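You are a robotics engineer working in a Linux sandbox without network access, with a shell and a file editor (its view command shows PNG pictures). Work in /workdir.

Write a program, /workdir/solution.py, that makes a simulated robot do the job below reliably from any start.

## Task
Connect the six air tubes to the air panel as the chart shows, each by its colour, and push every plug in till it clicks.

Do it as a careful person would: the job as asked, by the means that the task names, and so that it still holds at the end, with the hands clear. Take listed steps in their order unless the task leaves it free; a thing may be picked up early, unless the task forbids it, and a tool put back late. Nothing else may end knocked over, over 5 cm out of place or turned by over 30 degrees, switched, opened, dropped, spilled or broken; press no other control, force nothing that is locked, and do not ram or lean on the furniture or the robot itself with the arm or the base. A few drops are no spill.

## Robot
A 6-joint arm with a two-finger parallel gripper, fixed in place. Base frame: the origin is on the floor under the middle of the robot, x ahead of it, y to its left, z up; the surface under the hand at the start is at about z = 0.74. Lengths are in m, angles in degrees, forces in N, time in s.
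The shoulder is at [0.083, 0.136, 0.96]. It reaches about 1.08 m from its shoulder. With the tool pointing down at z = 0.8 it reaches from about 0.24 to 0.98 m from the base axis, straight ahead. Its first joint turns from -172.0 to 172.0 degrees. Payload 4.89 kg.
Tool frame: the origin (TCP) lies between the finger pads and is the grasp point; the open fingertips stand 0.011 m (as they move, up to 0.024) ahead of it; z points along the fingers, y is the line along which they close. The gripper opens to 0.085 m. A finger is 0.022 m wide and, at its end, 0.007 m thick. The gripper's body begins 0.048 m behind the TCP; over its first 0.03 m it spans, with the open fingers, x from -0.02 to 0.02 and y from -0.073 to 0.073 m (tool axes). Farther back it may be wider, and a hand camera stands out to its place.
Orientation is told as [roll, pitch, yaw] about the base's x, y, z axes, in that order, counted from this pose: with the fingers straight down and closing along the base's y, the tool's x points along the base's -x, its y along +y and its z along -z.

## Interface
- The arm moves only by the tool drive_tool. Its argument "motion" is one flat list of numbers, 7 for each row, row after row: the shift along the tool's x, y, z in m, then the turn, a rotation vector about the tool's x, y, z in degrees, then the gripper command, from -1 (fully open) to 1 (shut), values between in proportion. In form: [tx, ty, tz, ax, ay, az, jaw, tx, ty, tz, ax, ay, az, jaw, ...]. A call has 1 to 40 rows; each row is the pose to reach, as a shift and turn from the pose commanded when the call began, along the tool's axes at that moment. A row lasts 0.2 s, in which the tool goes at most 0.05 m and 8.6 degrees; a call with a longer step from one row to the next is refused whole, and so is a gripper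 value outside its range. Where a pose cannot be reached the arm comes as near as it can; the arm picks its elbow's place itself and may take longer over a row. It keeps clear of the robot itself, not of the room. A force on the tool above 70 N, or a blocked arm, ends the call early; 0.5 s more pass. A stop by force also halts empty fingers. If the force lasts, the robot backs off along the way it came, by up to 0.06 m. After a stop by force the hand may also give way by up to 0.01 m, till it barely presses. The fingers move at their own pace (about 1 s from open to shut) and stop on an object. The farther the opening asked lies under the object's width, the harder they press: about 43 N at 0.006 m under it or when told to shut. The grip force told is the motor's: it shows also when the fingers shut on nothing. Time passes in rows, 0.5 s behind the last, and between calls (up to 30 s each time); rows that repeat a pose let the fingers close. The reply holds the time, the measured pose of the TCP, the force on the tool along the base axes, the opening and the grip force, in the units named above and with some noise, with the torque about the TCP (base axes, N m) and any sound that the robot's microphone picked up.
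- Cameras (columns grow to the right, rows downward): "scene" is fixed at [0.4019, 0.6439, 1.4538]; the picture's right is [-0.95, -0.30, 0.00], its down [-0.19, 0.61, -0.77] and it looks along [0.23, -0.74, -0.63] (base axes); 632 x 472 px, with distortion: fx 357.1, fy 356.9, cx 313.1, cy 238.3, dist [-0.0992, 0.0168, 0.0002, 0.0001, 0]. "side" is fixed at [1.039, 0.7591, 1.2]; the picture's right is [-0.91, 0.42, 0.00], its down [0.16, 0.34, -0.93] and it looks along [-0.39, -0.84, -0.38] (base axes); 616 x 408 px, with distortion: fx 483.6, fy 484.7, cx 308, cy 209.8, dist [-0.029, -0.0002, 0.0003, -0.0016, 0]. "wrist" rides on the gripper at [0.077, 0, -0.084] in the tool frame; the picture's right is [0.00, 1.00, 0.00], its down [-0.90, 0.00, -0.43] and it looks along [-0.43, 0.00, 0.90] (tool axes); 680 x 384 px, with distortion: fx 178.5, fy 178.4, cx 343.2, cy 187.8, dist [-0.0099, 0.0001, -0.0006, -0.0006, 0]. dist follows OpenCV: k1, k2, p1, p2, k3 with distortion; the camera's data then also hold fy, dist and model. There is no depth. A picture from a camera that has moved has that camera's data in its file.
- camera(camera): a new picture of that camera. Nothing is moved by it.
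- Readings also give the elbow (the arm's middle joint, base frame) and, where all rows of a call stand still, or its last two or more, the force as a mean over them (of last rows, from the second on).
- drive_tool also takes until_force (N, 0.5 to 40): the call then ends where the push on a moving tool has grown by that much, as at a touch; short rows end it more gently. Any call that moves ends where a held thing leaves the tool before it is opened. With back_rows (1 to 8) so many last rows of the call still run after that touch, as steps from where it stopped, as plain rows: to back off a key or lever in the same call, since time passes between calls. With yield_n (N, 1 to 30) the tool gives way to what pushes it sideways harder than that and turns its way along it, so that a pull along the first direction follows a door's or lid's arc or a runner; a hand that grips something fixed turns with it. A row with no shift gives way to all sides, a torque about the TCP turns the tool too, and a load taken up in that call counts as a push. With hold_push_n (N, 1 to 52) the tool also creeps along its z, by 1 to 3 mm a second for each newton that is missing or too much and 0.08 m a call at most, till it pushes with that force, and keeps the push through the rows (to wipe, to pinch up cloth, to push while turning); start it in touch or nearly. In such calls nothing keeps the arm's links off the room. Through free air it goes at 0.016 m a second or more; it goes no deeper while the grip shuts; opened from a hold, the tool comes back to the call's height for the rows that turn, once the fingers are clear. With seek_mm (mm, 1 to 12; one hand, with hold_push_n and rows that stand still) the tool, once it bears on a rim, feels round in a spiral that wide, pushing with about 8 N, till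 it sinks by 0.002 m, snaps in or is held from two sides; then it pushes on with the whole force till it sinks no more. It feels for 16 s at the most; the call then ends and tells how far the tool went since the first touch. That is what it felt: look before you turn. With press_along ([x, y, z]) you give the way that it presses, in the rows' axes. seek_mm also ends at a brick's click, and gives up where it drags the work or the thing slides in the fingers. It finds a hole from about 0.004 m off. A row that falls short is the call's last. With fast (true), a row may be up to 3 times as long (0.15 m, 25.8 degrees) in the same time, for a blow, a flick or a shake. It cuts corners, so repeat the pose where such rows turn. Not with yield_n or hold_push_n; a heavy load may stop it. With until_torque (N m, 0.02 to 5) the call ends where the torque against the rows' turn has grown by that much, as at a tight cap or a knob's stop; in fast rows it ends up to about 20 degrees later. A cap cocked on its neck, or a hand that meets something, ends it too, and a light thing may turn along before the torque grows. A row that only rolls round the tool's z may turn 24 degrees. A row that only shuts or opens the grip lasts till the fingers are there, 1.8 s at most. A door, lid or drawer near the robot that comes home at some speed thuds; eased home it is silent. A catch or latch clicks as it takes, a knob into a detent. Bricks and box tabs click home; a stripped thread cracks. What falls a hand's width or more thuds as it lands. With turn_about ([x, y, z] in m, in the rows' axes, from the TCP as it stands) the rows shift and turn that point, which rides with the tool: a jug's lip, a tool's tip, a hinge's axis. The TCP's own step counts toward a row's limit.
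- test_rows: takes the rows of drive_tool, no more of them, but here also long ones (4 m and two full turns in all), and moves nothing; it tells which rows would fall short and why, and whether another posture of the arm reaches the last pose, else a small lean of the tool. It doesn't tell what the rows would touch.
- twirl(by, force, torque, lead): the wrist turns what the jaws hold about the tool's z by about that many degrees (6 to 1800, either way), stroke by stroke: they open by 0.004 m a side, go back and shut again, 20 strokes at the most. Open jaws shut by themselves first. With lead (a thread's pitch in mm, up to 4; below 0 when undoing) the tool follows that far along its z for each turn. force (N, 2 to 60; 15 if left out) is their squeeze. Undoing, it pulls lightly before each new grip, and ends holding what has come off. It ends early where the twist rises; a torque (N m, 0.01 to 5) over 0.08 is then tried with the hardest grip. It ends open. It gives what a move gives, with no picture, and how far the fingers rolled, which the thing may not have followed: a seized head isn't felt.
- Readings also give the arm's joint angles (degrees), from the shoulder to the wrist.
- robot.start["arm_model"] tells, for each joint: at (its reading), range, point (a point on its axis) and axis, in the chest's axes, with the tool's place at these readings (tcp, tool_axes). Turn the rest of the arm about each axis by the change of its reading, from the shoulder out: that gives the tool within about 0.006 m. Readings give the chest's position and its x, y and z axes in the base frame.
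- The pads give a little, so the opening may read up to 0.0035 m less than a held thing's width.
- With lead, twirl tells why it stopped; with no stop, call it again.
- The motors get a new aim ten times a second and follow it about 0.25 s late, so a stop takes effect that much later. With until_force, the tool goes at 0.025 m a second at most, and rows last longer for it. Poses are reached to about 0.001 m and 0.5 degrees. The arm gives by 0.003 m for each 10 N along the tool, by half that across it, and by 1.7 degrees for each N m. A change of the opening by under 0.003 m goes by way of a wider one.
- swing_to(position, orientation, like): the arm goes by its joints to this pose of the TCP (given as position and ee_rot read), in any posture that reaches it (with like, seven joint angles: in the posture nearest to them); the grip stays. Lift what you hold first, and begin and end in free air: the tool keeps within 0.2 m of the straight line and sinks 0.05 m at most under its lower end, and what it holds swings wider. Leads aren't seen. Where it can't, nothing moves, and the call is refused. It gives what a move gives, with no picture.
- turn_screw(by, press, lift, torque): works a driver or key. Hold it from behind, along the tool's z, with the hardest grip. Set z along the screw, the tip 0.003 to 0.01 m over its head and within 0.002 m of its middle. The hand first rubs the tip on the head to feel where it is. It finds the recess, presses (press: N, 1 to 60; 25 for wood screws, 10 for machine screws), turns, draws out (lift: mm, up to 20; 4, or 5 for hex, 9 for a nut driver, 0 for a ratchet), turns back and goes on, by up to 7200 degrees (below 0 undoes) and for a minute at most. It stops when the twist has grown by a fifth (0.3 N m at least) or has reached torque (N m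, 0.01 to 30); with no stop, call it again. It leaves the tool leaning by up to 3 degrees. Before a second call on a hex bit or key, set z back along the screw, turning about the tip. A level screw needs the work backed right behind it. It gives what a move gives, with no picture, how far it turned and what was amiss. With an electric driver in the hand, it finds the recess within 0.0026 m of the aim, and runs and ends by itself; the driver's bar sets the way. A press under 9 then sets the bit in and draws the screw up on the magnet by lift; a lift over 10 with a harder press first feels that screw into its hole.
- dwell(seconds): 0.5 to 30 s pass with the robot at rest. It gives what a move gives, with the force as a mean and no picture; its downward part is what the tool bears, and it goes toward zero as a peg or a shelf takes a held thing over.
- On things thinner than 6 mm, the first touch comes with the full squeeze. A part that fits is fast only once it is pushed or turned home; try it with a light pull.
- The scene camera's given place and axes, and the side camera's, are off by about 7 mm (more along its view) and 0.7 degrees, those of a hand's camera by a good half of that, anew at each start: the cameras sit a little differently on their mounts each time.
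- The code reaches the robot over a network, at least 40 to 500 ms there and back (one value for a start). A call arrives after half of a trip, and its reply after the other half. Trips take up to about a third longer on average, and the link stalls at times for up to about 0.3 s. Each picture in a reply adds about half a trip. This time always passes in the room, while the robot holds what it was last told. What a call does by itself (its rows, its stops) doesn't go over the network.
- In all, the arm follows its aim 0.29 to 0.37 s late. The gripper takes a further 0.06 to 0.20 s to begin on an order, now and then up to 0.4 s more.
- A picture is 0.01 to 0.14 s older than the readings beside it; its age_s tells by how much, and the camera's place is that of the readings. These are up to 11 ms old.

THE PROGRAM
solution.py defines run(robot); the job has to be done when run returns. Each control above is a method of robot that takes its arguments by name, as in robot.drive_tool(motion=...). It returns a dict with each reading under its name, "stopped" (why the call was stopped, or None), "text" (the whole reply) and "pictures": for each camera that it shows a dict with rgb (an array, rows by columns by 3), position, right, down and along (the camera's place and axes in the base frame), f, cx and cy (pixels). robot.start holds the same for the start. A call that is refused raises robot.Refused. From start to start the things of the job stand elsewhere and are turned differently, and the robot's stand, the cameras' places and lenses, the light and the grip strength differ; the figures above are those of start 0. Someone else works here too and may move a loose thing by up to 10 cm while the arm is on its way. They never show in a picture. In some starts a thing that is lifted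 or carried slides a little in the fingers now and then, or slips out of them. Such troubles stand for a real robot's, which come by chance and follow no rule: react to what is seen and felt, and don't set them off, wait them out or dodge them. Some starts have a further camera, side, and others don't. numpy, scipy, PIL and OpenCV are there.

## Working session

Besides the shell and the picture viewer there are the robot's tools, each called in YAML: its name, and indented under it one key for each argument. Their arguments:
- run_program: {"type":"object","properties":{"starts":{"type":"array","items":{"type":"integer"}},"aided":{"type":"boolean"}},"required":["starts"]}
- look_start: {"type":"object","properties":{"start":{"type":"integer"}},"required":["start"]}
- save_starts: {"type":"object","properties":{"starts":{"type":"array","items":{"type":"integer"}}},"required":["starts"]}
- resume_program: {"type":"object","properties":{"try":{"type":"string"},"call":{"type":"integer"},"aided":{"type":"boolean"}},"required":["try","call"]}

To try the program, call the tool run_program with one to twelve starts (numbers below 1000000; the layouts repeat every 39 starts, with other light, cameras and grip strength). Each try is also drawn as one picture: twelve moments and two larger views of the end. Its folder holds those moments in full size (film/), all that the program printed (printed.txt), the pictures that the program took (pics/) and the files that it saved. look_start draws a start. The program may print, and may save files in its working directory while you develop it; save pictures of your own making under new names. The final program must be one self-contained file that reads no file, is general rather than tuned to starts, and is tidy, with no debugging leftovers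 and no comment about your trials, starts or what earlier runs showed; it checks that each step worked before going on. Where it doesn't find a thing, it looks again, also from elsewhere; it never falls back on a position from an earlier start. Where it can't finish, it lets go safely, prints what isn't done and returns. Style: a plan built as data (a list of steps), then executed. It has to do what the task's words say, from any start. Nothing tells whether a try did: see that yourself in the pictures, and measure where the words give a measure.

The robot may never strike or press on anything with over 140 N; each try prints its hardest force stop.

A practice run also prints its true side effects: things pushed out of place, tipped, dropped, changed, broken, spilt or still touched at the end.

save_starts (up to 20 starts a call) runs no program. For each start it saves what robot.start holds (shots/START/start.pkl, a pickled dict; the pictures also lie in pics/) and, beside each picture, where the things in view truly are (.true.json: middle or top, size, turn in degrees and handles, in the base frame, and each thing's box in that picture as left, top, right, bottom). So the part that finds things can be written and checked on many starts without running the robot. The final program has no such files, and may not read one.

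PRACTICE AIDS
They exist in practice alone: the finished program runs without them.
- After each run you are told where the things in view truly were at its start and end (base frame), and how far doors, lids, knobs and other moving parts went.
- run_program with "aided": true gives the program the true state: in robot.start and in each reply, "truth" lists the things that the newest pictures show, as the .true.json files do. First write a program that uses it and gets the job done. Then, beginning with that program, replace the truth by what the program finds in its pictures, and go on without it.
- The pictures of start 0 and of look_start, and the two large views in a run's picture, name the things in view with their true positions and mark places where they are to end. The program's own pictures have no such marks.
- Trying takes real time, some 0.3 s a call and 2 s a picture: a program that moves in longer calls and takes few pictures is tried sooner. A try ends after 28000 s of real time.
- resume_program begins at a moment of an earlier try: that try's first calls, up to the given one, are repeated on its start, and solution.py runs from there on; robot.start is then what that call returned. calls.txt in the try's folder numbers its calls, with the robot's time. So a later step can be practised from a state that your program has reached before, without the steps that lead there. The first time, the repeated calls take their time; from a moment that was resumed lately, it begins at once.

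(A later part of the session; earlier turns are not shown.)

run_program:
  starts: [1409,1411,1413,1414,1415,1416,1417,1418]

```text
start 1409: the program ran to its end; ended at 1412 s after 664 calls; force stops 0; side effects: none; picture: runs/062_start1409/film.png
truly, at the start (base frame, m): black air tube middle [0.585, 0.121, 0.743]; black plug middle [0.753, 0.266, 0.747], turned -54.0 degrees; black plug middle [0.418, -0.024, 0.747], turned 132.0 degrees; blue air tube middle [0.594, -0.141, 0.78]; blue plug middle [0.808, -0.125, 0.805], turned 88.0 degrees; blue plug middle [0.39, -0.202, 0.748], turned -71.0 degrees; white air tube middle [0.726, -0.129, 0.795]; white plug middle [0.885, -0.138, 0.759], turned -34.0 degrees; white plug middle [0.567, -0.108, 0.752], turned 38.0 degrees; red air tube middle [0.707, -0.009, 0.744]; red plug middle [0.803, 0.113, 0.747], turned -55.0 degrees; red plug middle [0.615, -0.134, 0.747], turned -37.0 degrees; green air tube middle [0.732, 0.133, 0.743]; green plug middle [0.907, 0.262, 0.747], turned 128.0 degrees; green plug middle [0.546, 0.022, 0.747], turned -63.0 degrees; yellow air tube middle [0.507, -0.067, 0.746]
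truly, at the end (base frame, m): black air tube middle [0.757, 0.145, 0.776]; black plug middle [0.754, -0.008, 0.776], turned 56.0 degrees; black plug middle [0.905, 0.141, 0.776], turned 22.0 degrees; blue air tube middle [0.704, 0.089, 0.767]; blue plug middle [0.705, -0.058, 0.776], turned -136.0 degrees; blue plug middle [0.85, 0.087, 0.775], turned -135.0 degrees; white air tube middle [0.703, 0.067, 0.775]; white plug middle [0.811, 0.048, 0.776], turned 50.0 degrees; white plug middle [0.73, -0.034, 0.776], turned 44.0 degrees; red air tube middle [0.549, -0.098, 0.779]; red plug middle [0.574, -0.189, 0.776], turned -132.0 degrees; red plug middle [0.631, -0.132, 0.776], turned -139.0 degrees; green air tube middle [0.538, -0.077, 0.765]; green plug middle [0.536, -0.228, 0.776], turned 61.0 degrees; green plug middle [0.68, -0.083, 0.776], turned 4.0 degrees; yellow air tube middle [0.493, -0.112, 0.77]
VALVE A: the white tube is caught
FLAP FOLD: the red plug isn't there to be taken
FLAP FOLD: the red tube is caught
All twelve plugs clicked in.

start 1411: the program ran to its end; ended at 1502 s after 677 calls; force stops 0; side effects: none; picture: runs/062_start1411/film.png
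truly, at the start (base frame, m): black air tube middle [0.548, 0.072, 0.748]; black plug middle [0.727, 0.202, 0.747], turned -54.0 degrees; black plug middle [0.362, -0.047, 0.747], turned 123.0 degrees; blue air tube middle [0.556, -0.106, 0.746]; blue plug middle [0.725, 0.03, 0.747], turned 148.0 degrees; blue plug middle [0.383, -0.238, 0.747], turned -54.0 degrees; white air tube middle [0.563, -0.118, 0.748]; white plug middle [0.672, 0.016, 0.747], turned 142.0 degrees; white plug middle [0.459, -0.255, 0.747], turned -38.0 degrees; red air tube middle [0.694, 0.047, 0.744]; red plug middle [0.81, 0.15, 0.747], turned 133.0 degrees; red plug middle [0.574, -0.051, 0.747], turned -53.0 degrees; green air tube middle [0.51, 0.025, 0.743]; green plug middle [0.61, 0.218, 0.747], turned 3.0 degrees; green plug middle [0.404, -0.165, 0.747], turned 149.0 degrees; yellow air tube middle [0.662, -0.034, 0.745]
truly, at the end (base frame, m): black air tube middle [0.716, 0.103, 0.771]; black plug middle [0.719, -0.044, 0.776], turned -135.0 degrees; black plug middle [0.87, 0.106, 0.776], turned -135.0 degrees; blue air tube middle [0.665, 0.053, 0.768]; blue plug middle [0.67, -0.094, 0.776], turned 45.0 degrees; blue plug middle [0.814, 0.051, 0.776], turned 46.0 degrees; white air tube middle [0.67, 0.033, 0.776]; white plug middle [0.776, 0.012, 0.776], turned 45.0 degrees; white plug middle [0.695, -0.069, 0.776], turned 45.0 degrees; red air tube middle [0.505, -0.14, 0.772]; red plug middle [0.539, -0.224, 0.776], turned 45.0 degrees; red plug middle [0.596, -0.167, 0.776], turned 39.0 degrees; green air tube middle [0.502, -0.112, 0.768]; green plug middle [0.5, -0.263, 0.776], turned -143.0 degrees; green plug middle [0.645, -0.118, 0.776], turned -127.0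 degrees; yellow air tube middle [0.45, -0.155, 0.763]
VALVE D: other tubes crowd the yellow plug
VALVE D: the fingers don't get round the yellow tube
VALVE B: other tubes crowd the blue plug
All twelve plugs clicked in.

start 1413: the program ran to its end; ended at 1273 s after 583 calls; force stops 0; side effects: none; picture: runs/062_start1413/film.png
truly, at the start (base frame, m): black air tube middle [0.666, 0.133, 0.743]; black plug middle [0.836, 0.274, 0.747], turned -56.0 degrees; black plug middle [0.495, -0.008, 0.747], turned 131.0 degrees; blue air tube middle [0.664, -0.043, 0.748]; blue plug middle [0.824, 0.105, 0.747], turned -47.0 degrees; blue plug middle [0.496, -0.181, 0.747], turned 130.0 degrees; white air tube middle [0.598, -0.166, 0.744]; white plug middle [0.748, -0.081, 0.747], turned 123.0 degrees; white plug middle [0.45, -0.254, 0.747], turned 125.0 degrees; red air tube middle [0.781, 0.006, 0.744]; red plug middle [0.898, 0.109, 0.747], turned 129.0 degrees; red plug middle [0.673, -0.104, 0.747], turned -42.0 degrees; green air tube middle [0.702, -0.006, 0.752]; green plug middle [0.791, 0.191, 0.747], turned 152.0 degrees; green plug middle [0.643, -0.208, 0.795], turned 72.0 degrees; yellow air tube middle [0.517, -0.085, 0.743]
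truly, at the end (base frame, m): black air tube middle [0.791, 0.109, 0.766]; black plug middle [0.94, 0.106, 0.776], turned -134.0 degrees; black plug middle [0.79, -0.044, 0.776], turned -137.0 degrees; blue air tube middle [0.741, 0.056, 0.773]; blue plug middle [0.886, 0.051, 0.776], turned -131.0 degrees; blue plug middle [0.741, -0.094, 0.776], turned 51.0 degrees; white air tube middle [0.747, 0.038, 0.766]; white plug middle [0.847, 0.013, 0.776], turned 21.0 degrees; white plug middle [0.765, -0.069, 0.776], turned 159.0 degrees; red air tube middle [0.578, -0.138, 0.773]; red plug middle [0.61, -0.225, 0.776], turned 46.0 degrees; red plug middle [0.666, -0.167, 0.776], turned 43.0 degrees; green air tube middle [0.573, -0.113, 0.763]; green plug middle [0.571, -0.263, 0.776], turned 30.0 degrees; green plug middle [0.716, -0.118, 0.776], turned 176.0 degrees; yellow air tube middle [0.522, -0.153, 0.766]
All twelve plugs clicked in.

start 1414: the program ran to its end; ended at 1412 s after 644 calls; force stops 0; side effects: none; picture: runs/062_start1414/film.png
truly, at the start (base frame, m): black air tube middle [0.809, 0.122, 0.746]; black plug middle [0.989, 0.25, 0.747], turned -51.0 degrees; black plug middle [0.614, 0.021, 0.746], turned 123.0 degrees; blue air tube middle [0.657, -0.213, 0.746]; blue plug middle [0.839, -0.095, 0.748], turned -84.0 degrees; blue plug middle [0.499, -0.359, 0.747], turned 141.0 degrees; white air tube middle [0.776, -0.119, 0.744]; white plug middle [0.91, -0.011, 0.747], turned 130.0 degrees; white plug middle [0.642, -0.228, 0.747], turned -51.0 degrees; red air tube middle [0.893, 0.028, 0.744]; red plug middle [1.005, 0.135, 0.747], turned 137.0 degrees; red plug middle [0.773, -0.07, 0.747], turned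 -53.0 degrees; green air tube middle [0.756, -0.042, 0.743]; green plug middle [0.929, 0.09, 0.747], turned -55.0 degrees; green plug middle [0.589, -0.181, 0.747], turned -49.0 degrees; yellow air tube middle [0.678, -0.044, 0.743]
truly, at the end (base frame, m): black air tube middle [0.899, 0.075, 0.768]; black plug middle [1.046, 0.071, 0.776], turned -143.0 degrees; black plug middle [0.896, -0.079, 0.776], turned -135.0 degrees; blue air tube middle [0.842, 0.016, 0.764]; blue plug middle [0.846, -0.128, 0.776], turned 41.0 degrees; blue plug middle [0.992, 0.016, 0.776], turned -134.0 degrees; white air tube middle [0.852, 0.003, 0.772]; white plug middle [0.953, -0.023, 0.776], turned 83.0 degrees; white plug middle [0.871, -0.104, 0.776], turned 34.0 degrees; red air tube middle [0.681, -0.176, 0.769]; red plug middle [0.715, -0.26, 0.776], turned 12.0 degrees; red plug middle [0.773, -0.203, 0.776], turned -20.0 degrees; green air tube middle [0.678, -0.148, 0.769]; green plug middle [0.822, -0.154, 0.776], turned -144.0 degrees; green plug middle [0.677, -0.299, 0.776], turned -127.0 degrees; yellow air tube middle [0.628, -0.19, 0.763]
VALVE P: the plug doesn't click into VALVE P
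All twelve plugs clicked in.

start 1415: the program ran to its end; ended at 1261 s after 615 calls; force stops 0; side effects: none; picture: runs/062_start1415/film.png
truly, at the start (base frame, m): black air tube middle [0.696, 0.009, 0.743]; black plug middle [0.848, 0.169, 0.747], turned -46.0 degrees; black plug middle [0.546, -0.154, 0.747], turned 138.0 degrees; blue air tube middle [0.648, -0.216, 0.743]; blue plug middle [0.828, -0.095, 0.747], turned 138.0 degrees; blue plug middle [0.454, -0.312, 0.747], turned -69.0 degrees; white air tube middle [0.628, -0.277, 0.744]; white plug middle [0.763, -0.17, 0.747], turned 145.0 degrees; white plug middle [0.494, -0.386, 0.747], turned 130.0 degrees; red air tube middle [0.777, -0.071, 0.744]; red plug middle [0.879, 0.046, 0.747], turned 139.0 degrees; red plug middle [0.675, -0.187, 0.747], turned -41.0 degrees; green air tube middle [0.679, -0.138, 0.747]; green plug middle [0.767, 0.061, 0.747], turned -34.0 degrees; green plug middle [0.587, -0.335, 0.747], turned 153.0 degrees; yellow air tube middle [0.566, -0.166, 0.743]
truly, at the end (base frame, m): black air tube middle [0.792, -0.032, 0.768]; black plug middle [0.94, -0.036, 0.776], turned -135.0 degrees; black plug middle [0.79, -0.186, 0.776], turned -132.0 degrees; blue air tube middle [0.736, -0.09, 0.765]; blue plug middle [0.74, -0.235, 0.776], turned 46.0 degrees; blue plug middle [0.885, -0.09, 0.776], turned 43.0 degrees; white air tube middle [0.746, -0.102, 0.772]; white plug middle [0.765, -0.211, 0.776], turned -137.0 degrees; white plug middle [0.846, -0.129, 0.777], turned -122.0 degrees; red air tube middle [0.576, -0.282, 0.771]; red plug middle [0.61, -0.366, 0.776], turned -134.0 degrees; red plug middle [0.666, -0.309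, 0.776], turned -159.0 degrees; green air tube middle [0.566, -0.26, 0.768]; green plug middle [0.716, -0.26, 0.776], turned -135.0 degrees; green plug middle [0.571, -0.405, 0.776], turned -135.0 degrees; yellow air tube middle [0.521, -0.296, 0.768]
VALVE A: other tubes crowd the white plug
VALVE E: other tubes crowd the red plug
All twelve plugs clicked in.

start 1416: the program ran to its end; ended at 1249 s after 591 calls; force stops 0; side effects: none; picture: runs/062_start1416/film.png
truly, at the start (base frame, m): black air tube middle [0.755, -0.016, 0.743]; black plug middle [0.935, 0.113, 0.747], turned -60.0 degrees; black plug middle [0.576, -0.145, 0.747], turned 127.0 degrees; blue air tube middle [0.703, -0.196, 0.743]; blue plug middle [0.86, -0.046, 0.747], turned -49.0 degrees; blue plug middle [0.555, -0.356, 0.747], turned -42.0 degrees; white air tube middle [0.721, -0.245, 0.744]; white plug middle [0.829, -0.111, 0.747], turned 145.0 degrees; white plug middle [0.601, -0.369, 0.747], turned -48.0 degrees; red air tube middle [0.831, -0.17, 0.744]; red plug middle [0.932, -0.053, 0.747], turned 141.0 degrees; red plug middle [0.728, -0.286, 0.747], turned -42.0 degrees; green air tube middle [0.751, -0.114, 0.743]; green plug middle [0.908, 0.036, 0.747], turned -54.0 degrees; green plug middle [0.594, -0.265, 0.747], turned 142.0 degrees; yellow air tube middle [0.577, -0.24, 0.743]
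truly, at the end (base frame, m): black air tube middle [0.864, -0.032, 0.764]; black plug middle [0.861, -0.185, 0.776], turned -139.0 degrees; black plug middle [1.011, -0.035, 0.776], turned -137.0 degrees; blue air tube middle [0.806, -0.091, 0.769]; blue plug middle [0.811, -0.235, 0.776], turned -138.0 degrees; blue plug middle [0.956, -0.09, 0.776], turned -131.0 degrees; white air tube middle [0.817, -0.103, 0.771]; white plug middle [0.917, -0.129, 0.776], turned 52.0 degrees; white plug middle [0.836, -0.21, 0.776], turned 34.0 degrees; red air tube middle [0.647, -0.282, 0.771]; red plug middle [0.68, -0.366, 0.776], turned -135.0 degrees; red plug middle [0.737, -0.309, 0.776], turned 51.0 degrees; green air tube middle [0.643, -0.254, 0.768]; green plug middle [0.786, -0.26, 0.776], turned -138.0 degrees; green plug middle [0.642, -0.405, 0.776], turned -132.0 degrees; yellow air tube middle [0.592, -0.296, 0.764]
VALVE C: the fingers don't get round the green tube
All twelve plugs clicked in.

start 1417: the program ran to its end; ended at 1165 s after 552 calls; force stops 0; side effects: none; picture: runs/062_start1417/film.png
truly, at the start (base frame, m): black air tube middle [0.788, 0.0, 0.743]; black plug middle [0.958, 0.142, 0.747], turned -46.0 degrees; black plug middle [0.617, -0.141, 0.747], turned 131.0 degrees; blue air tube middle [0.724, -0.145, 0.749]; blue plug middle [0.888, -0.016, 0.748], turned -77.0 degrees; blue plug middle [0.613, -0.328, 0.747], turned 157.0 degrees; white air tube middle [0.745, -0.278, 0.744]; white plug middle [0.868, -0.157, 0.747], turned 139.0 degrees; white plug middle [0.622, -0.4, 0.747], turned -57.0 degrees; red air tube middle [0.852, -0.1, 0.744]; red plug middle [0.961, 0.01, 0.747], turned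 138.0 degrees; red plug middle [0.742, -0.209, 0.747], turned -46.0 degrees; green air tube middle [0.764, -0.043, 0.75]; green plug middle [0.948, 0.055, 0.747], turned -50.0 degrees; green plug middle [0.566, -0.042, 0.723], turned 85.0 degrees; yellow air tube middle [0.622, -0.179, 0.745]
truly, at the end (base frame, m): black air tube middle [0.898, 0.004, 0.769]; black plug middle [1.046, 0.0, 0.776], turned 46.0 degrees; black plug middle [0.896, -0.15, 0.776], turned 41.0 degrees; blue air tube middle [0.841, -0.056, 0.767]; blue plug middle [0.846, -0.199, 0.776], turned -138.0 degrees; blue plug middle [0.991, -0.055, 0.776], turned -120.0 degrees; white air tube middle [0.853, -0.068, 0.767]; white plug middle [0.953, -0.093, 0.776], turned 46.0 degrees; white plug middle [0.871, -0.175, 0.776], turned 42.0 degrees; red air tube middle [0.681, -0.247, 0.772]; red plug middle [0.716, -0.331, 0.776], turned -160.0 degrees; red plug middle [0.772, -0.274, 0.776], turned -124.0 degrees; green air tube middle [0.679, -0.22, 0.764]; green plug middle [0.677, -0.369, 0.776], turned -135.0 degrees; green plug middle [0.822, -0.225, 0.776], turned -135.0 degrees; yellow air tube middle [0.628, -0.261, 0.765]
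All twelve plugs clicked in.

start 1418: the program ran to its end; ended at 1433 s after 618 calls; force stops 0; side effects: none; picture: runs/062_start1418/film.png
truly, at the start (base frame, m): black air tube middle [0.639, 0.046, 0.743]; black plug middle [0.791, 0.207, 0.747], turned -48.0 degrees; black plug middle [0.488, -0.116, 0.747], turned 138.0 degrees; blue air tube middle [0.732, -0.051, 0.745]; blue plug middle [0.861, 0.122, 0.748], turned -133.0 degrees; blue plug middle [0.572, -0.196, 0.747], turned -55.0 degrees; white air tube middle [0.649, -0.208, 0.744]; white plug middle [0.777, -0.093, 0.747], turned 136.0 degrees; white plug middle [0.521, -0.324, 0.747], turned -54.0 degrees; red air tube middle [0.855, 0.082, 0.749]; red plug middle [0.986, 0.166, 0.747], turned -58.0 degrees; red plug middle [0.72, 0.006, 0.747], turned 118.0 degrees; green air tube middle [0.806, 0.081, 0.745]; green plug middle [0.933, 0.253, 0.747], turned 136.0 degrees; green plug middle [0.717, -0.117, 0.748], turned -39.0 degrees; yellow air tube middle [0.588, -0.088, 0.743]
truly, at the end (base frame, m): black air tube middle [0.863, 0.109, 0.77]; black plug middle [0.861, -0.044, 0.776], turned 50.0 degrees; black plug middle [1.011, 0.106, 0.776], turned -131.0 degrees; blue air tube middle [0.81, 0.054, 0.778]; blue plug middle [0.956, 0.051, 0.776], turned 45.0 degrees; blue plug middle [0.811, -0.094, 0.776], turned 46.0 degrees; white air tube middle [0.817, 0.039, 0.769]; white plug middle [0.918, 0.013, 0.776], turned -137.0 degrees; white plug middle [0.836, -0.069, 0.776], turned -132.0 degrees; red air tube middle [0.647, -0.141, 0.772]; red plug middle [0.737, -0.168, 0.776], turned -143.0 degrees; red plug middle [0.68, -0.225, 0.776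], turned -136.0 degrees; green air tube middle [0.643, -0.113, 0.766]; green plug middle [0.786, -0.118, 0.776], turned 47.0 degrees; green plug middle [0.642, -0.263, 0.776], turned 48.0 degrees; yellow air tube middle [0.593, -0.154, 0.762]
VALVE P: the fingers, 6 mm apart, don't hold the black tube
All twelve plugs clicked in.
```

```bash
cd /workdir; grep -nE "open\(|pickle|imwrite|\.save|truth|time\.sleep|import os|np\.load|#.*(start|trial|run |earlier|layout)" solution.py; sed -n 1290,1519p solution.py
```

```text
1123:# The long ones start at the left, so that their tails lie where the table is widest.

    def tube_ways(self, scene, step):
        """Grasps on the tube itself; the nearer to a free end, the better."""
        cloud, loose, rated = scene.clouds[step.colour], self.is_loose(step.colour), []
        if not len(cloud):
            return []
        root = np.median(cloud, axis=0) if loose else self.root(step)
        span = (0, np.inf) if loose else (0.1, max(self.hooks.get(step.colour, np.inf) - 0.025, 0.16))
        for piece in scene.stretches(step.colour):
            away = np.linalg.norm(piece.centre - root)
            if self.panel.local(piece.centre)[1] < TABLE_DEPTH - 0.012 and span[0] <= away < span[1]:
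                rated.append((away, piece._replace(axis=piece.axis * np.sign(piece.axis @ (piece.centre - root)))))
        farthest, found = max([away for away, _ in rated], default=0), []
        for away, piece in sorted(rated, key=lambda pair: -pair[0])[:20]:
            turn = yaw_of(piece.axis) - self.panel.yaw
            turn = wrap(turn, -60 if loose else 100 * step.side)
            flip = -180 * np.sign(turn) * (abs(turn) > 120)
            for way in filter(None, (plan_grasp(self.arm, scene, piece, TUBE_GRIP, [turn], flip),
                                     plan_rake(self.arm, scene, piece))):
                cost = RELAY_COST - 1 + 3 * self.relays[step.colour] + way.cost + 30 * (farthest - away)
                found.append(way._replace(cost=cost + self.failed_at(piece)))
        return found

    def failed_at(self, piece):
        """The cost of the tries that have failed at this piece."""
        return FAILURE_COST * sum(np.linalg.norm(piece.centre - spot) < 0.015 for spot in self.failures)

    def barred(self, scene, step):
        """Whether another tube lies where the plug has to go."""
        left, front, height = self.panel.local(scene.others(step.colour)).T
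        before = (abs(left - PORTS[step.port]) < 0.014) & (abs(front - 0.03) < 0.018) & (abs(height - 0.045) < 0.02)
        return before.sum() > 8

    def rank(self, scene, colour):
        """The lower, the sooner: tubes that hang off the table, those that loops would wall in, the outer ones."""
        steps = self.open_steps(colour)
        ways = self.ways(scene, steps[0])
        if not ways:
            return 100 + self.tries[colour]
        (_, near), (end, far) = np.percentile(self.panel.local(scene.clouds[colour])[:, :2], (12, 96), axis=0)
        hanging = max(ramp(scene.hangs(colour), 0.002, 0.022), ramp(end - TABLE_ENDS[1], -0.02, 0.0))
        urgency = max(24 * hanging, 16 * ramp(near, 0.065, 0.045), 8 * ramp(far, 0.2, 0.26))
        urgency += 10 * far + 4 * ramp(near, 0.045, 0.02) + 14 * ramp(scene.hangs(colour), 0.025, 0.045)
        delay = 20 * any(self.barred(scene, step) for step in steps) + 2 * self.tries[colour]
        return 0.6 * ways[0].cost - urgency * self.is_loose(colour) + delay + 0.4 * list(FIRST_SIDE).index(colour)

    def plan(self, scene):
        """The steps that are still to do, in the order that suits this scene: checks, a begun tube, the rest."""
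        colours = [c for c in COLOURS if self.open_steps(c)]
        begun = [c for c in colours if not self.is_loose(c)
                 and self.tries[c] < (2 if self.barred(scene, self.open_steps(c)[0]) else 6)]
        rest = [c for c in colours if c not in begun]
        if not (begun or self.doubted):
            rest.sort(key=lambda colour: self.rank(scene, colour))
        steps = [step for colour in begun + rest for step in self.open_steps(colour)]
        return sorted(steps, key=lambda step: step not in self.doubted)

    def attempt(self, scene, step):
        """One try at a step; whatever comes of it, the hand ends empty and clear."""
        self.tries[step.colour] += 1
        self.held = way = None
        try:
            if step in self.doubted:
                self.press_home(step)
            elif (way := next(iter(self.ways(scene, step)), None)) is None:
                raise Trouble(f"no way is seen to take the {step.colour} tube")
            elif isinstance(way, Pass):
                self.untwist(scene, step, way)
            elif isinstance(way, Grasp) and way.grip is SLEEVE_GRIP:
                self.connect(scene, step, way)
            else:
                self.lay_anew(scene, step, way)
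            self.troubles = 0
        except Trouble as trouble:
            print(f"{step.port}: {trouble}")
            self.troubles += 1
            if way:
                self.failures.append(way.piece.centre)
                if isinstance(trouble, Caught) and not self.is_loose(step.colour):
                    self.note_hook(scene, step, way)
            if self.held and self.arm.width > self.held.grip.widths[0]:
                put_back(self.arm, scene, self.held, self.home)
        let_go(self.arm, self.panel)

    def note_hook(self, scene, step, grasp):
        """Notes where a begun tube that was caught may run under another."""
        reach = np.linalg.norm(grasp.piece.centre - self.root(step))
        over = np.concatenate([scene.lying_on(step.colour, other) for other in COLOURS if other != step.colour])
        away = np.linalg.norm(over - self.root(step), axis=1)
        away = away[(away > reach - 0.15) & (away < reach + 0.05)]
        if len(away) >= 12:
            self.hooks[step.colour] = np.percentile(away, 10)
        elif grasp.grip is SLEEVE_GRIP:
            self.hooks[step.colour] = reach - 0.05

    def take(self, grasp):
        """Picks the piece up and notes where it can go back to."""
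        self.held = pick(self.arm, self.panel, grasp)
        self.home = held_place(self.arm, self.panel, self.held)[:2], grasp.turn
        return self.held

    def take_plug(self, scene, step, way):
        """Looks at a plug from near and takes it; None if another plug had to be parted from it instead."""
        near = inspect(self.arm, self.panel, way.piece.centre, way.turn)
        plug = refine_plug(near.sights, self.panel, way.piece, 0.003, 0.15)
        grasp = plan_grasp(self.arm, near, plug, SLEEVE_GRIP, self.turns(plug, step))
        if plug.fit < 0.7 or grasp is None:
            raise Trouble(f"the {step.colour} plug isn't there to be taken")
        partings = self.partings(scene, plug) if grasp.cost > PARTING_COST else []
        if partings and partings[0].cost < grasp.cost:
            self.lay_anew(scene, step, partings[0])
            return None
        if grasp.cost > CROWDED + self.failed_at(plug):
            raise Trouble(f"other tubes crowd the {step.colour} plug")
        return self.take(grasp)

    def untwist(self, scene, step, way):
        """Lifts one end of a twisted pair over the other and sets it down beyond."""
        arm, panel = self.arm, self.panel
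        if (grasp := self.take_plug(scene, step, way)) is None:
            return
        self.relays[step.colour] += 1
        left, front, height = held_place(arm, panel, grasp)
        top, turn = max(height + 0.03, CARRY_HEIGHT), grasp.turn + way.by
        carry(arm, panel, grasp, [((left, max(front, 0.04), top), grasp.turn), ((*way.place, top), turn)], gently=True)
        set_down(arm, panel, grasp)

    def connect(self, scene, step, way):
        """Takes a plug and puts it in. A tube's first plug draws it out and lays it on top of the others."""
        arm, panel, port, side = self.arm, self.panel, PORTS[step.port], step.side
        if (grasp := self.take_plug(scene, step, way)) is None:
            return
        left, front, _ = held_place(arm, panel, grasp)
        if self.is_loose(step.colour):
            lift_out(arm, scene, grasp, tube_length(step.colour))
            self.home = None
            lay_out(arm, panel, grasp, tube_length(step.colour), *first_lay(scene, step))
            path = [((port + 0.04 * side, 0.085, CARRY_HEIGHT), 45 * side)]
        else:
            bow = 0.08 * side * ramp(abs(grasp.turn), 90, 180)
            path = [((left, max(front, 0.045), CARRY_HEIGHT), grasp.turn),
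                    ((0.5 * (left + port) + bow, 0.5 * front + 0.04, CARRY_HEIGHT), 0.5 * grasp.turn)]
        carry(arm, panel, grasp, path + [((port, 0.045, CARRY_HEIGHT), 0)], gently=True)
        insert(arm, panel, grasp, step.port)
        self.done.add(step)
        self.pulled.discard(step)
        self.hooks.pop(step.colour, None)
        self.tries[step.colour] = self.relays[step.colour] = 0

    def lay_anew(self, scene, step, way):
        """Moves a tube, where the fingers get at it, so that this step's plug lies free on the table."""
        self.relays[step.colour] += 1
        if isinstance(way, Rake):
            rake(self.arm, way)
            self.failures.append(way.position - FINGER_END * UP)  # counts only if the tube is still there
            return
        grasp = self.take(way)
        (self.lay_aside if self.is_loose(step.colour) else self.swing_round)(scene, step, grasp)
        self.hooks.pop(step.colour, None)
        set_down(self.arm, self.panel, grasp)

    def lay_aside(self, scene, step, grasp):
        """Draws a loose tube out and brings it over the clearest lane."""
        length, middle = tube_length(step.colour), np.median(scene.clouds[step.colour], axis=0)
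        behind = min(length, 0.5 * length + np.linalg.norm(grasp.piece.centre - middle))
        lift_out(self.arm, scene, grasp, behind)
        lay_in_lane(self.arm, scene, grasp, behind)

    def swing_round(self, scene, step, grasp):
        """Lifts a begun tube, drawing it back first if it is hooked, and bends it over a clear place."""
        arm, panel, side, length = self.arm, self.panel, step.side, tube_length(step.colour)
        left, front, height = held_place(arm, panel, grasp)
        root = panel.local(self.root(step))[0]
        reach = np.hypot(left - root, front)
        to_plug = [np.linalg.norm(plug.centre - grasp.piece.centre) for plug in scene.plugs(step.colour)
                   if plug.fit > 0.8 and panel.local(plug.centre)[1] < TABLE_DEPTH]
        held = max([reach] + [length - gap for gap in to_plug if gap < 0.16]) - 0.03
        bends = np.radians(np.roll([102, 110, 94, 85], 1 - self.relays[step.colour]))
        radius = np.minimum(held / bends, 0.12)
        onward = np.c_[side * np.sin(bends), np.cos(bends)]
        heads = np.c_[root + side * radius * (1 - np.cos(bends)), 0.03 + radius * np.sin(bends)]
        heads += (held - radius * bends)[:, None] * onward
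        best = clearest(scene, step.colour, heads + (length - 0.03 - held) * onward)
        turn, top = side * (180 - np.degrees(bends[best])), PORT_HEIGHT + 0.5 * reach
        path = [((left, 0.95 * front, 0.05), grasp.turn)]
        if step.colour in self.hooks:
            back = 0.35 * reach * heading(grasp.turn)
            path = [((left - back[1], max(front + back[0], 0.06), height + 0.05), grasp.turn, 15)]
        path += [((root + 0.65 * (left - root), 0.65 * front, top), grasp.turn, -30),
                 ((root + 0.76 * (heads[best, 0] - root), 0.76 * heads[best, 1], top), turn, -30),
                 ((*heads[best], CARRY_HEIGHT), turn, -20), ((*heads[best], 0.055), turn)]
        carry(arm, panel, grasp, path, gently=True)

    def press_home(self, step):
        """Pushes a plug that stands in its port with no click to vouch for it, and tries it with a pull."""
        arm, panel, port = self.arm, self.panel, PORTS[step.port]
        self.doubted.remove(step)
        arm.opening = 0.019
        arm.follow([(panel.point(port, front, 0.115), (0, 0, panel.yaw)) for front in (0.06, 0.025)])
        grasp = take_at_port(arm, panel, step.colour, step.port, SEATED + 0.002)
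        if not (push(arm, panel) or holds_fast(arm, panel)):
            self.held, self.home = grasp, None if self.is_loose(step.colour) else ((port, 0.14), 90 * step.side)
            arm.shift(-0.02 * panel.inward, step=0.005)
            insert(arm, panel, grasp, step.port)
        self.done.add(step)
        self.pulled.add(step)
        self.tries[step.colour] -= 1


def run(robot):
    arm = Arm(robot)
    try:
        panel = find_panel(arm, [View(picture) for picture in robot.start["pictures"].values()])
    except Trouble as trouble:
        print(f"No tube is connected: {trouble}.")
        return
    job = Job(arm, panel)
    try:
        for _ in range(MOST_TRIES):
            scene = survey(arm, panel, SURVEY_SHIFTS[job.troubles % len(SURVEY_SHIFTS)])
            job.review(scene)
            plan = job.plan(scene)
            if not plan or job.troubles >= MOST_TROUBLES:
                break
            job.attempt(scene, plan[0])
        arm.move(panel.point(0, 0.2, 0.25), (0, 0, panel.yaw))
    except Trouble as trouble:
        print(f"Stopped: {trouble}.")
    missing = [f"{step.colour} to {step.port}" for colour in COLOURS for step in job.open_steps(colour)]
    print("Not done: " + ", ".join(missing) + "." if missing else "All twelve plugs clicked in.")
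```

run_program:
  starts: [1420,1421,1422,1423,1424,1426,1429,1469]

```text
start 1420: the program ran to its end; ended at 1309 s after 618 calls; force stops 0; side effects: none; picture: runs/063_start1420/film.png
truly, at the start (base frame, m): black air tube middle [0.664, -0.033, 0.743]; black plug middle [0.83, 0.114, 0.747], turned -54.0 degrees; black plug middle [0.499, -0.18, 0.747], turned 133.0 degrees; blue air tube middle [0.609, -0.224, 0.743]; blue plug middle [0.758, -0.066, 0.747], turned -44.0 degrees; blue plug middle [0.461, -0.383, 0.747], turned -45.0 degrees; white air tube middle [0.677, -0.24, 0.744]; white plug middle [0.806, -0.126, 0.747], turned 136.0 degrees; white plug middle [0.547, -0.354, 0.747], turned -60.0 degrees; red air tube middle [0.747, -0.125, 0.744]; red plug middle [0.862, -0.021, 0.747], turned 135.0 degrees; red plug middle [0.632, -0.229, 0.747], turned -49.0 degrees; green air tube middle [0.704, -0.073, 0.743]; green plug middle [0.862, 0.077, 0.747], turned -54.0 degrees; green plug middle [0.545, -0.221, 0.747], turned 138.0 degrees; yellow air tube middle [0.588, -0.157, 0.743]
truly, at the end (base frame, m): black air tube middle [0.828, 0.004, 0.768]; black plug middle [0.976, 0.0, 0.776], turned 39.0 degrees; black plug middle [0.825, -0.15, 0.776], turned -130.0 degrees; blue air tube middle [0.771, -0.055, 0.772]; blue plug middle [0.776, -0.2, 0.777], turned 54.0 degrees; blue plug middle [0.921, -0.055, 0.776], turned 45.0 degrees; white air tube middle [0.782, -0.068, 0.768]; white plug middle [0.882, -0.094, 0.776], turned -167.0 degrees; white plug middle [0.8, -0.175, 0.776], turned 121.0 degrees; red air tube middle [0.611, -0.247, 0.77]; red plug middle [0.645, -0.331, 0.776], turned 46.0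 degrees; red plug middle [0.702, -0.274, 0.776], turned 44.0 degrees; green air tube middle [0.609, -0.218, 0.765]; green plug middle [0.606, -0.369, 0.776], turned 44.0 degrees; green plug middle [0.751, -0.225, 0.776], turned -131.0 degrees; yellow air tube middle [0.557, -0.26, 0.766]
VALVE P: other tubes crowd the black plug
VALVE P: the black plug isn't there to be taken
All twelve plugs clicked in.

start 1421: the program ran to its end; ended at 1210 s after 729 calls; force stops 0; side effects: none; picture: runs/063_start1421/film.png
truly, at the start (base frame, m): black air tube middle [0.417, -0.462, 0.743]; black plug middle [0.638, -0.465, 0.747], turned 94.0 degrees; black plug middle [0.2, -0.429, 0.747], turned -101.0 degrees; blue air tube middle [0.295, -0.635, 0.743]; blue plug middle [0.51, -0.671, 0.747], turned -100.0 degrees; blue plug middle [0.08, -0.6, 0.747], turned -99.0 degrees; white air tube middle [0.236, -0.673, 0.744]; white plug middle [0.408, -0.673, 0.747], turned 94.0 degrees; white plug middle [0.063, -0.674, 0.747], turned -96.0 degrees; red air tube middle [0.452, -0.617, 0.744]; red plug middle [0.606, -0.63, 0.747], turned 88.0 degrees; red plug middle [0.298, -0.603, 0.747], turned -96.0 degrees; green air tube middle [0.322, -0.53, 0.743]; green plug middle [0.533, -0.584, 0.747], turned 78.0 degrees; green plug middle [0.112, -0.471, 0.747], turned 71.0 degrees; yellow air tube middle [0.238, -0.563, 0.746]
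truly, at the end (base frame, m): black air tube middle [0.537, -0.582, 0.769]; black plug middle [0.64, -0.69, 0.776], turned -179.0 degrees; black plug middle [0.427, -0.69, 0.776], turned 177.0 degrees; blue air tube middle [0.457, -0.584, 0.766]; blue plug middle [0.358, -0.689, 0.776], turned -3.0 degrees; blue plug middle [0.562, -0.69, 0.776], turned -172.0 degrees; white air tube middle [0.454, -0.601, 0.768]; white plug middle [0.508, -0.69, 0.776], turned -1.0 degrees; white plug middle [0.392, -0.69, 0.776], turned 2.0 degrees; red air tube middle [0.206, -0.606, 0.772]; red plug middle [0.172, -0.69, 0.776], turned 38.0 degrees; red plug middle [0.253, -0.69, 0.776], turned -1.0 degrees; green air tube middle [0.225, -0.585, 0.762]; green plug middle [0.322, -0.69, 0.776], turned -177.0 degrees; green plug middle [0.118, -0.69, 0.776], turned -2.0 degrees; yellow air tube middle [0.161, -0.577, 0.765]
All twelve plugs clicked in.

start 1422: the program ran to its end; ended at 1218 s after 556 calls; force stops 0; side effects: none; picture: runs/063_start1422/film.png
truly, at the start (base frame, m): black air tube middle [0.812, 0.116, 0.743]; black plug middle [0.988, 0.25, 0.747], turned -55.0 degrees; black plug middle [0.636, -0.019, 0.747], turned 128.0 degrees; blue air tube middle [0.7, -0.138, 0.743]; blue plug middle [0.852, 0.018, 0.747], turned -45.0 degrees; blue plug middle [0.548, -0.293, 0.747], turned -44.0 degrees; white air tube middle [0.771, -0.17, 0.744]; white plug middle [0.898, -0.054, 0.747], turned -51.0 degrees; white plug middle [0.647, -0.29, 0.747], turned 138.0 degrees; red air tube middle [0.915, 0.031, 0.744]; red plug middle [1.037, 0.126, 0.747], turned 128.0 degrees; red plug middle [0.792, -0.063, 0.747], turned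 -53.0 degrees; green air tube middle [0.736, -0.008, 0.743]; green plug middle [0.915, 0.117, 0.747], turned 125.0 degrees; green plug middle [0.557, -0.132, 0.747], turned 121.0 degrees; yellow air tube middle [0.623, -0.166, 0.745]
truly, at the end (base frame, m): black air tube middle [0.898, 0.073, 0.77]; black plug middle [0.896, -0.079, 0.776], turned -144.0 degrees; black plug middle [1.046, 0.071, 0.776], turned -134.0 degrees; blue air tube middle [0.841, 0.016, 0.774]; blue plug middle [0.847, -0.129, 0.777], turned -139.0 degrees; blue plug middle [0.991, 0.016, 0.776], turned -131.0 degrees; white air tube middle [0.852, 0.004, 0.768]; white plug middle [0.871, -0.104, 0.776], turned 52.0 degrees; white plug middle [0.953, -0.023, 0.776], turned 42.0 degrees; red air tube middle [0.683, -0.175, 0.77]; red plug middle [0.773, -0.203, 0.776], turned -136.0 degrees; red plug middle [0.716, -0.26, 0.776], turned -137.0 degrees; green air tube middle [0.678, -0.148, 0.769]; green plug middle [0.677, -0.299, 0.776], turned 53.0 degrees; green plug middle [0.822, -0.154, 0.776], turned -1.0 degrees; yellow air tube middle [0.628, -0.19, 0.764]
All twelve plugs clicked in.

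start 1423: the program ran to its end; ended at 1208 s after 557 calls; force stops 0; side effects: none; picture: runs/063_start1423/film.png
truly, at the start (base frame, m): black air tube middle [0.604, 0.01, 0.743]; black plug middle [0.752, 0.175, 0.747], turned -47.0 degrees; black plug middle [0.456, -0.155, 0.747], turned 139.0 degrees; blue air tube middle [0.63, -0.177, 0.743]; blue plug middle [0.799, -0.04, 0.747], turned 131.0 degrees; blue plug middle [0.456, -0.307, 0.747], turned -54.0 degrees; white air tube middle [0.587, -0.296, 0.744]; white plug middle [0.708, -0.174, 0.747], turned 139.0 degrees; white plug middle [0.465, -0.419, 0.747], turned 145.0 degrees; red air tube middle [0.731, -0.094, 0.746]; red plug middle [0.83, 0.025, 0.747], turned 140.0 degrees; red plug middle [0.64, -0.22, 0.747], turned -37.0 degrees; green air tube middle [0.684, -0.087, 0.751]; green plug middle [0.787, 0.104, 0.747], turned 150.0 degrees; green plug middle [0.606, -0.289, 0.748], turned -19.0 degrees; yellow air tube middle [0.548, -0.139, 0.743]
truly, at the end (base frame, m): black air tube middle [0.757, 0.003, 0.766]; black plug middle [0.905, 0.0, 0.776], turned 48.0 degrees; black plug middle [0.755, -0.15, 0.776], turned 46.0 degrees; blue air tube middle [0.701, -0.055, 0.771]; blue plug middle [0.85, -0.055, 0.776], turned 114.0 degrees; blue plug middle [0.705, -0.2, 0.776], turned 40.0 degrees; white air tube middle [0.71, -0.068, 0.765]; white plug middle [0.73, -0.175, 0.776], turned 44.0 degrees; white plug middle [0.811, -0.094, 0.776], turned 48.0 degrees; red air tube middle [0.541, -0.247, 0.77]; red plug middle [0.631, -0.273, 0.776], turned 40.0 degrees; red plug middle [0.574, -0.331, 0.776], turned 46.0 degrees; green air tube middle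 [0.535, -0.223, 0.766]; green plug middle [0.68, -0.225, 0.776], turned 45.0 degrees; green plug middle [0.536, -0.369, 0.776], turned 45.0 degrees; yellow air tube middle [0.486, -0.26, 0.767]
All twelve plugs clicked in.

start 1424: the program ran to its end; ended at 1465 s after 651 calls; force stops 0; side effects: none; picture: runs/063_start1424/film.png
truly, at the start (base frame, m): black air tube middle [0.521, -0.066, 0.743]; black plug middle [0.678, 0.09, 0.747], turned -50.0 degrees; black plug middle [0.365, -0.223, 0.747], turned 136.0 degrees; blue air tube middle [0.55, -0.194, 0.743]; blue plug middle [0.716, -0.053, 0.747], turned -51.0 degrees; blue plug middle [0.384, -0.335, 0.747], turned -51.0 degrees; white air tube middle [0.594, -0.28, 0.744]; white plug middle [0.718, -0.16, 0.747], turned 136.0 degrees; white plug middle [0.468, -0.398, 0.747], turned -47.0 degrees; red air tube middle [0.69, -0.129, 0.744]; red plug middle [0.806, -0.026, 0.747], turned 133.0 degrees; red plug middle [0.574, -0.231, 0.747], turned -48.0 degrees; green air tube middle [0.723, -0.022, 0.743]; green plug middle [0.9, 0.106, 0.747], turned -61.0 degrees; green plug middle [0.547, -0.149, 0.747], turned 130.0 degrees; yellow air tube middle [0.488, -0.157, 0.743]
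truly, at the end (base frame, m): black air tube middle [0.757, 0.003, 0.769]; black plug middle [0.754, -0.15, 0.776], turned -171.0 degrees; black plug middle [0.905, 0.0, 0.776], turned -94.0 degrees; blue air tube middle [0.701, -0.054, 0.772]; blue plug middle [0.705, -0.2, 0.776], turned 49.0 degrees; blue plug middle [0.85, -0.055, 0.776], turned 35.0 degrees; white air tube middle [0.711, -0.068, 0.767]; white plug middle [0.811, -0.094, 0.776], turned 46.0 degrees; white plug middle [0.73, -0.175, 0.776], turned 47.0 degrees; red air tube middle [0.541, -0.247, 0.772]; red plug middle [0.631, -0.274, 0.776], turned -137.0 degrees; red plug middle [0.574, -0.331, 0.776], turned -132.0 degrees; green air tube middle [0.537, -0.218, 0.767]; green plug middle [0.68, -0.225, 0.776], turned -133.0 degrees; green plug middle [0.535, -0.369, 0.776], turned -134.0 degrees; yellow air tube middle [0.487, -0.26, 0.764]
VALVE P: other tubes crowd the black plug
All twelve plugs clicked in.

start 1426: the program ran to its end; ended at 1367 s after 588 calls; force stops 0; side effects: none; picture: runs/063_start1426/film.png
truly, at the start (base frame, m): black air tube middle [0.842, 0.059, 0.743]; black plug middle [1.032, 0.172, 0.747], turned -61.0 degrees; black plug middle [0.648, -0.047, 0.747], turned -64.0 degrees; blue air tube middle [0.821, -0.064, 0.743]; blue plug middle [0.963, 0.101, 0.747], turned -43.0 degrees; blue plug middle [0.687, -0.235, 0.747], turned -38.0 degrees; white air tube middle [0.679, -0.283, 0.744]; white plug middle [0.826, -0.192, 0.747], turned 126.0 degrees; white plug middle [0.533, -0.375, 0.747], turned -64.0 degrees; red air tube middle [0.915, -0.048, 0.744]; red plug middle [1.036, 0.049, 0.747], turned 131.0 degrees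; red plug middle [0.794, -0.144, 0.747], turned -53.0 degrees; green air tube middle [0.796, -0.109, 0.749]; green plug middle [0.971, 0.02, 0.747], turned 126.0 degrees; green plug middle [0.633, -0.253, 0.747], turned -46.0 degrees; yellow air tube middle [0.674, -0.103, 0.746]
truly, at the end (base frame, m): black air tube middle [0.899, 0.003, 0.769]; black plug middle [0.896, -0.15, 0.776], turned -141.0 degrees; black plug middle [1.046, 0.0, 0.776], turned -135.0 degrees; blue air tube middle [0.841, -0.056, 0.771]; blue plug middle [0.991, -0.055, 0.776], turned 58.0 degrees; blue plug middle [0.847, -0.2, 0.776], turned 40.0 degrees; white air tube middle [0.853, -0.067, 0.767]; white plug middle [0.953, -0.093, 0.776], turned -139.0 degrees; white plug middle [0.871, -0.175, 0.776], turned -132.0 degrees; red air tube middle [0.683, -0.247, 0.77]; red plug middle [0.773, -0.274, 0.776], turned -79.0 degrees; red plug middle [0.716, -0.331, 0.776], turned -170.0 degrees; green air tube middle [0.678, -0.219, 0.767]; green plug middle [0.822, -0.225, 0.776], turned -127.0 degrees; green plug middle [0.677, -0.369, 0.776], turned -130.0 degrees; yellow air tube middle [0.628, -0.259, 0.763]
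REGULATOR OUT: the black plug isn't there to be taken
All twelve plugs clicked in.

start 1429: the program ran to its end; ended at 1191 s after 586 calls; force stops 0; side effects: none; picture: runs/063_start1429/film.png
truly, at the start (base frame, m): black air tube middle [0.691, 0.045, 0.743]; black plug middle [0.867, 0.179, 0.747], turned -58.0 degrees; black plug middle [0.516, -0.09, 0.747], turned 129.0 degrees; blue air tube middle [0.547, -0.257, 0.744]; blue plug middle [0.649, -0.066, 0.75], turned 160.0 degrees; blue plug middle [0.436, -0.445, 0.747], turned -33.0 degrees; white air tube middle [0.383, -0.179, 0.727]; white plug middle [0.284, -0.122, 0.617], turned -155.0 degrees; white plug middle [0.525, -0.256, 0.752], turned 66.0 degrees; red air tube middle [0.439, -0.152, 0.745]; red plug middle [0.303, -0.156, 0.686], turned 132.0 degrees; red plug middle [0.591, -0.153, 0.75], turned -91.0 degrees; green air tube middle [0.691, -0.044, 0.743]; green plug middle [0.866, 0.085, 0.747], turned -55.0 degrees; green plug middle [0.518, -0.177, 0.747], turned 131.0 degrees; yellow air tube middle [0.61, -0.196, 0.746]
truly, at the end (base frame, m): black air tube middle [0.792, 0.039, 0.774]; black plug middle [0.94, 0.035, 0.776], turned -151.0 degrees; black plug middle [0.79, -0.115, 0.777], turned -125.0 degrees; blue air tube middle [0.735, -0.02, 0.767]; blue plug middle [0.74, -0.164, 0.776], turned -152.0 degrees; blue plug middle [0.885, -0.019, 0.776], turned 41.0 degrees; white air tube middle [0.74, -0.038, 0.773]; white plug middle [0.847, -0.058, 0.776], turned 45.0 degrees; white plug middle [0.765, -0.14, 0.776], turned 46.0 degrees; red air tube middle [0.584, -0.204, 0.773]; red plug middle [0.667, -0.239, 0.776], turned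 -136.0 degrees; red plug middle [0.61, -0.295, 0.776], turned -134.0 degrees; green air tube middle [0.572, -0.184, 0.773]; green plug middle [0.571, -0.334, 0.777], turned -171.0 degrees; green plug middle [0.716, -0.189, 0.776], turned -83.0 degrees; yellow air tube middle [0.523, -0.223, 0.769]
FLAP FOLD: the fingers don't get round the red tube
All twelve plugs clicked in.

start 1469: the program ran to its end; ended at 1391 s after 659 calls; force stops 0; side effects: none; picture: runs/063_start1469/film.png
truly, at the start (base frame, m): black air tube middle [0.748, -0.021, 0.749]; black plug middle [0.845, 0.177, 0.747], turned 158.0 degrees; black plug middle [0.649, -0.218, 0.749], turned -20.0 degrees; blue air tube middle [0.778, -0.101, 0.743]; blue plug middle [0.928, 0.056, 0.747], turned -45.0 degrees; blue plug middle [0.627, -0.258, 0.747], turned -48.0 degrees; white air tube middle [0.677, -0.161, 0.744]; white plug middle [0.786, -0.027, 0.747], turned 144.0 degrees; white plug middle [0.565, -0.293, 0.747], turned -44.0 degrees; red air tube middle [0.847, 0.012, 0.747]; red plug middle [0.917, 0.15, 0.747], turned 152.0 degrees; red plug middle [0.779, -0.127, 0.748], turned -51.0 degrees; green air tube middle [0.71, -0.087, 0.748]; green plug middle [0.825, 0.096, 0.747], turned -33.0 degrees; green plug middle [0.581, -0.259, 0.747], turned 137.0 degrees; yellow air tube middle [0.573, -0.061, 0.743]
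truly, at the end (base frame, m): black air tube middle [0.821, 0.067, 0.773]; black plug middle [0.975, 0.071, 0.776], turned 48.0 degrees; black plug middle [0.826, -0.079, 0.776], turned 44.0 degrees; blue air tube middle [0.771, 0.014, 0.761]; blue plug middle [0.921, 0.016, 0.776], turned 50.0 degrees; blue plug middle [0.776, -0.129, 0.776], turned 51.0 degrees; white air tube middle [0.781, 0.004, 0.769]; white plug middle [0.801, -0.104, 0.776], turned 41.0 degrees; white plug middle [0.882, -0.022, 0.776], turned -108.0 degrees; red air tube middle [0.611, -0.175, 0.77]; red plug middle [0.645, -0.26, 0.776], turned 44.0 degrees; red plug middle [0.702, -0.202, 0.776], turned 46.0 degrees; green air tube middle [0.608, -0.147, 0.767]; green plug middle [0.751, -0.154, 0.776], turned -132.0 degrees; green plug middle [0.606, -0.298, 0.776], turned -131.0 degrees; yellow air tube middle [0.557, -0.19, 0.763]
VALVE P: the fingers, 0 mm apart, don't hold the black tube
All twelve plugs clicked in.
```

```bash
cd /workdir; python3 -c "
from PIL import Image, ImageDraw
import glob
for n in ('061','062','063'):
    fs=sorted(glob.glob('runs/'+n+'*/film.png'))
    W,H=640,300
    M=Image.new('RGB',(2*W,4*H))
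    for i,f in enumerate(fs):
        im=Image.open(f).convert('RGB').crop((745,715,1175,917)).resize((W,H),Image.LANCZOS)
        ImageDraw.Draw(im).text((5,5),f.split('/')[1],fill=(255,0,0))
        M.paste(im,((i%2)*W,(i//2)*H))
    M.save('view/end'+n+'.png')
"
```

```text
(no output)
```

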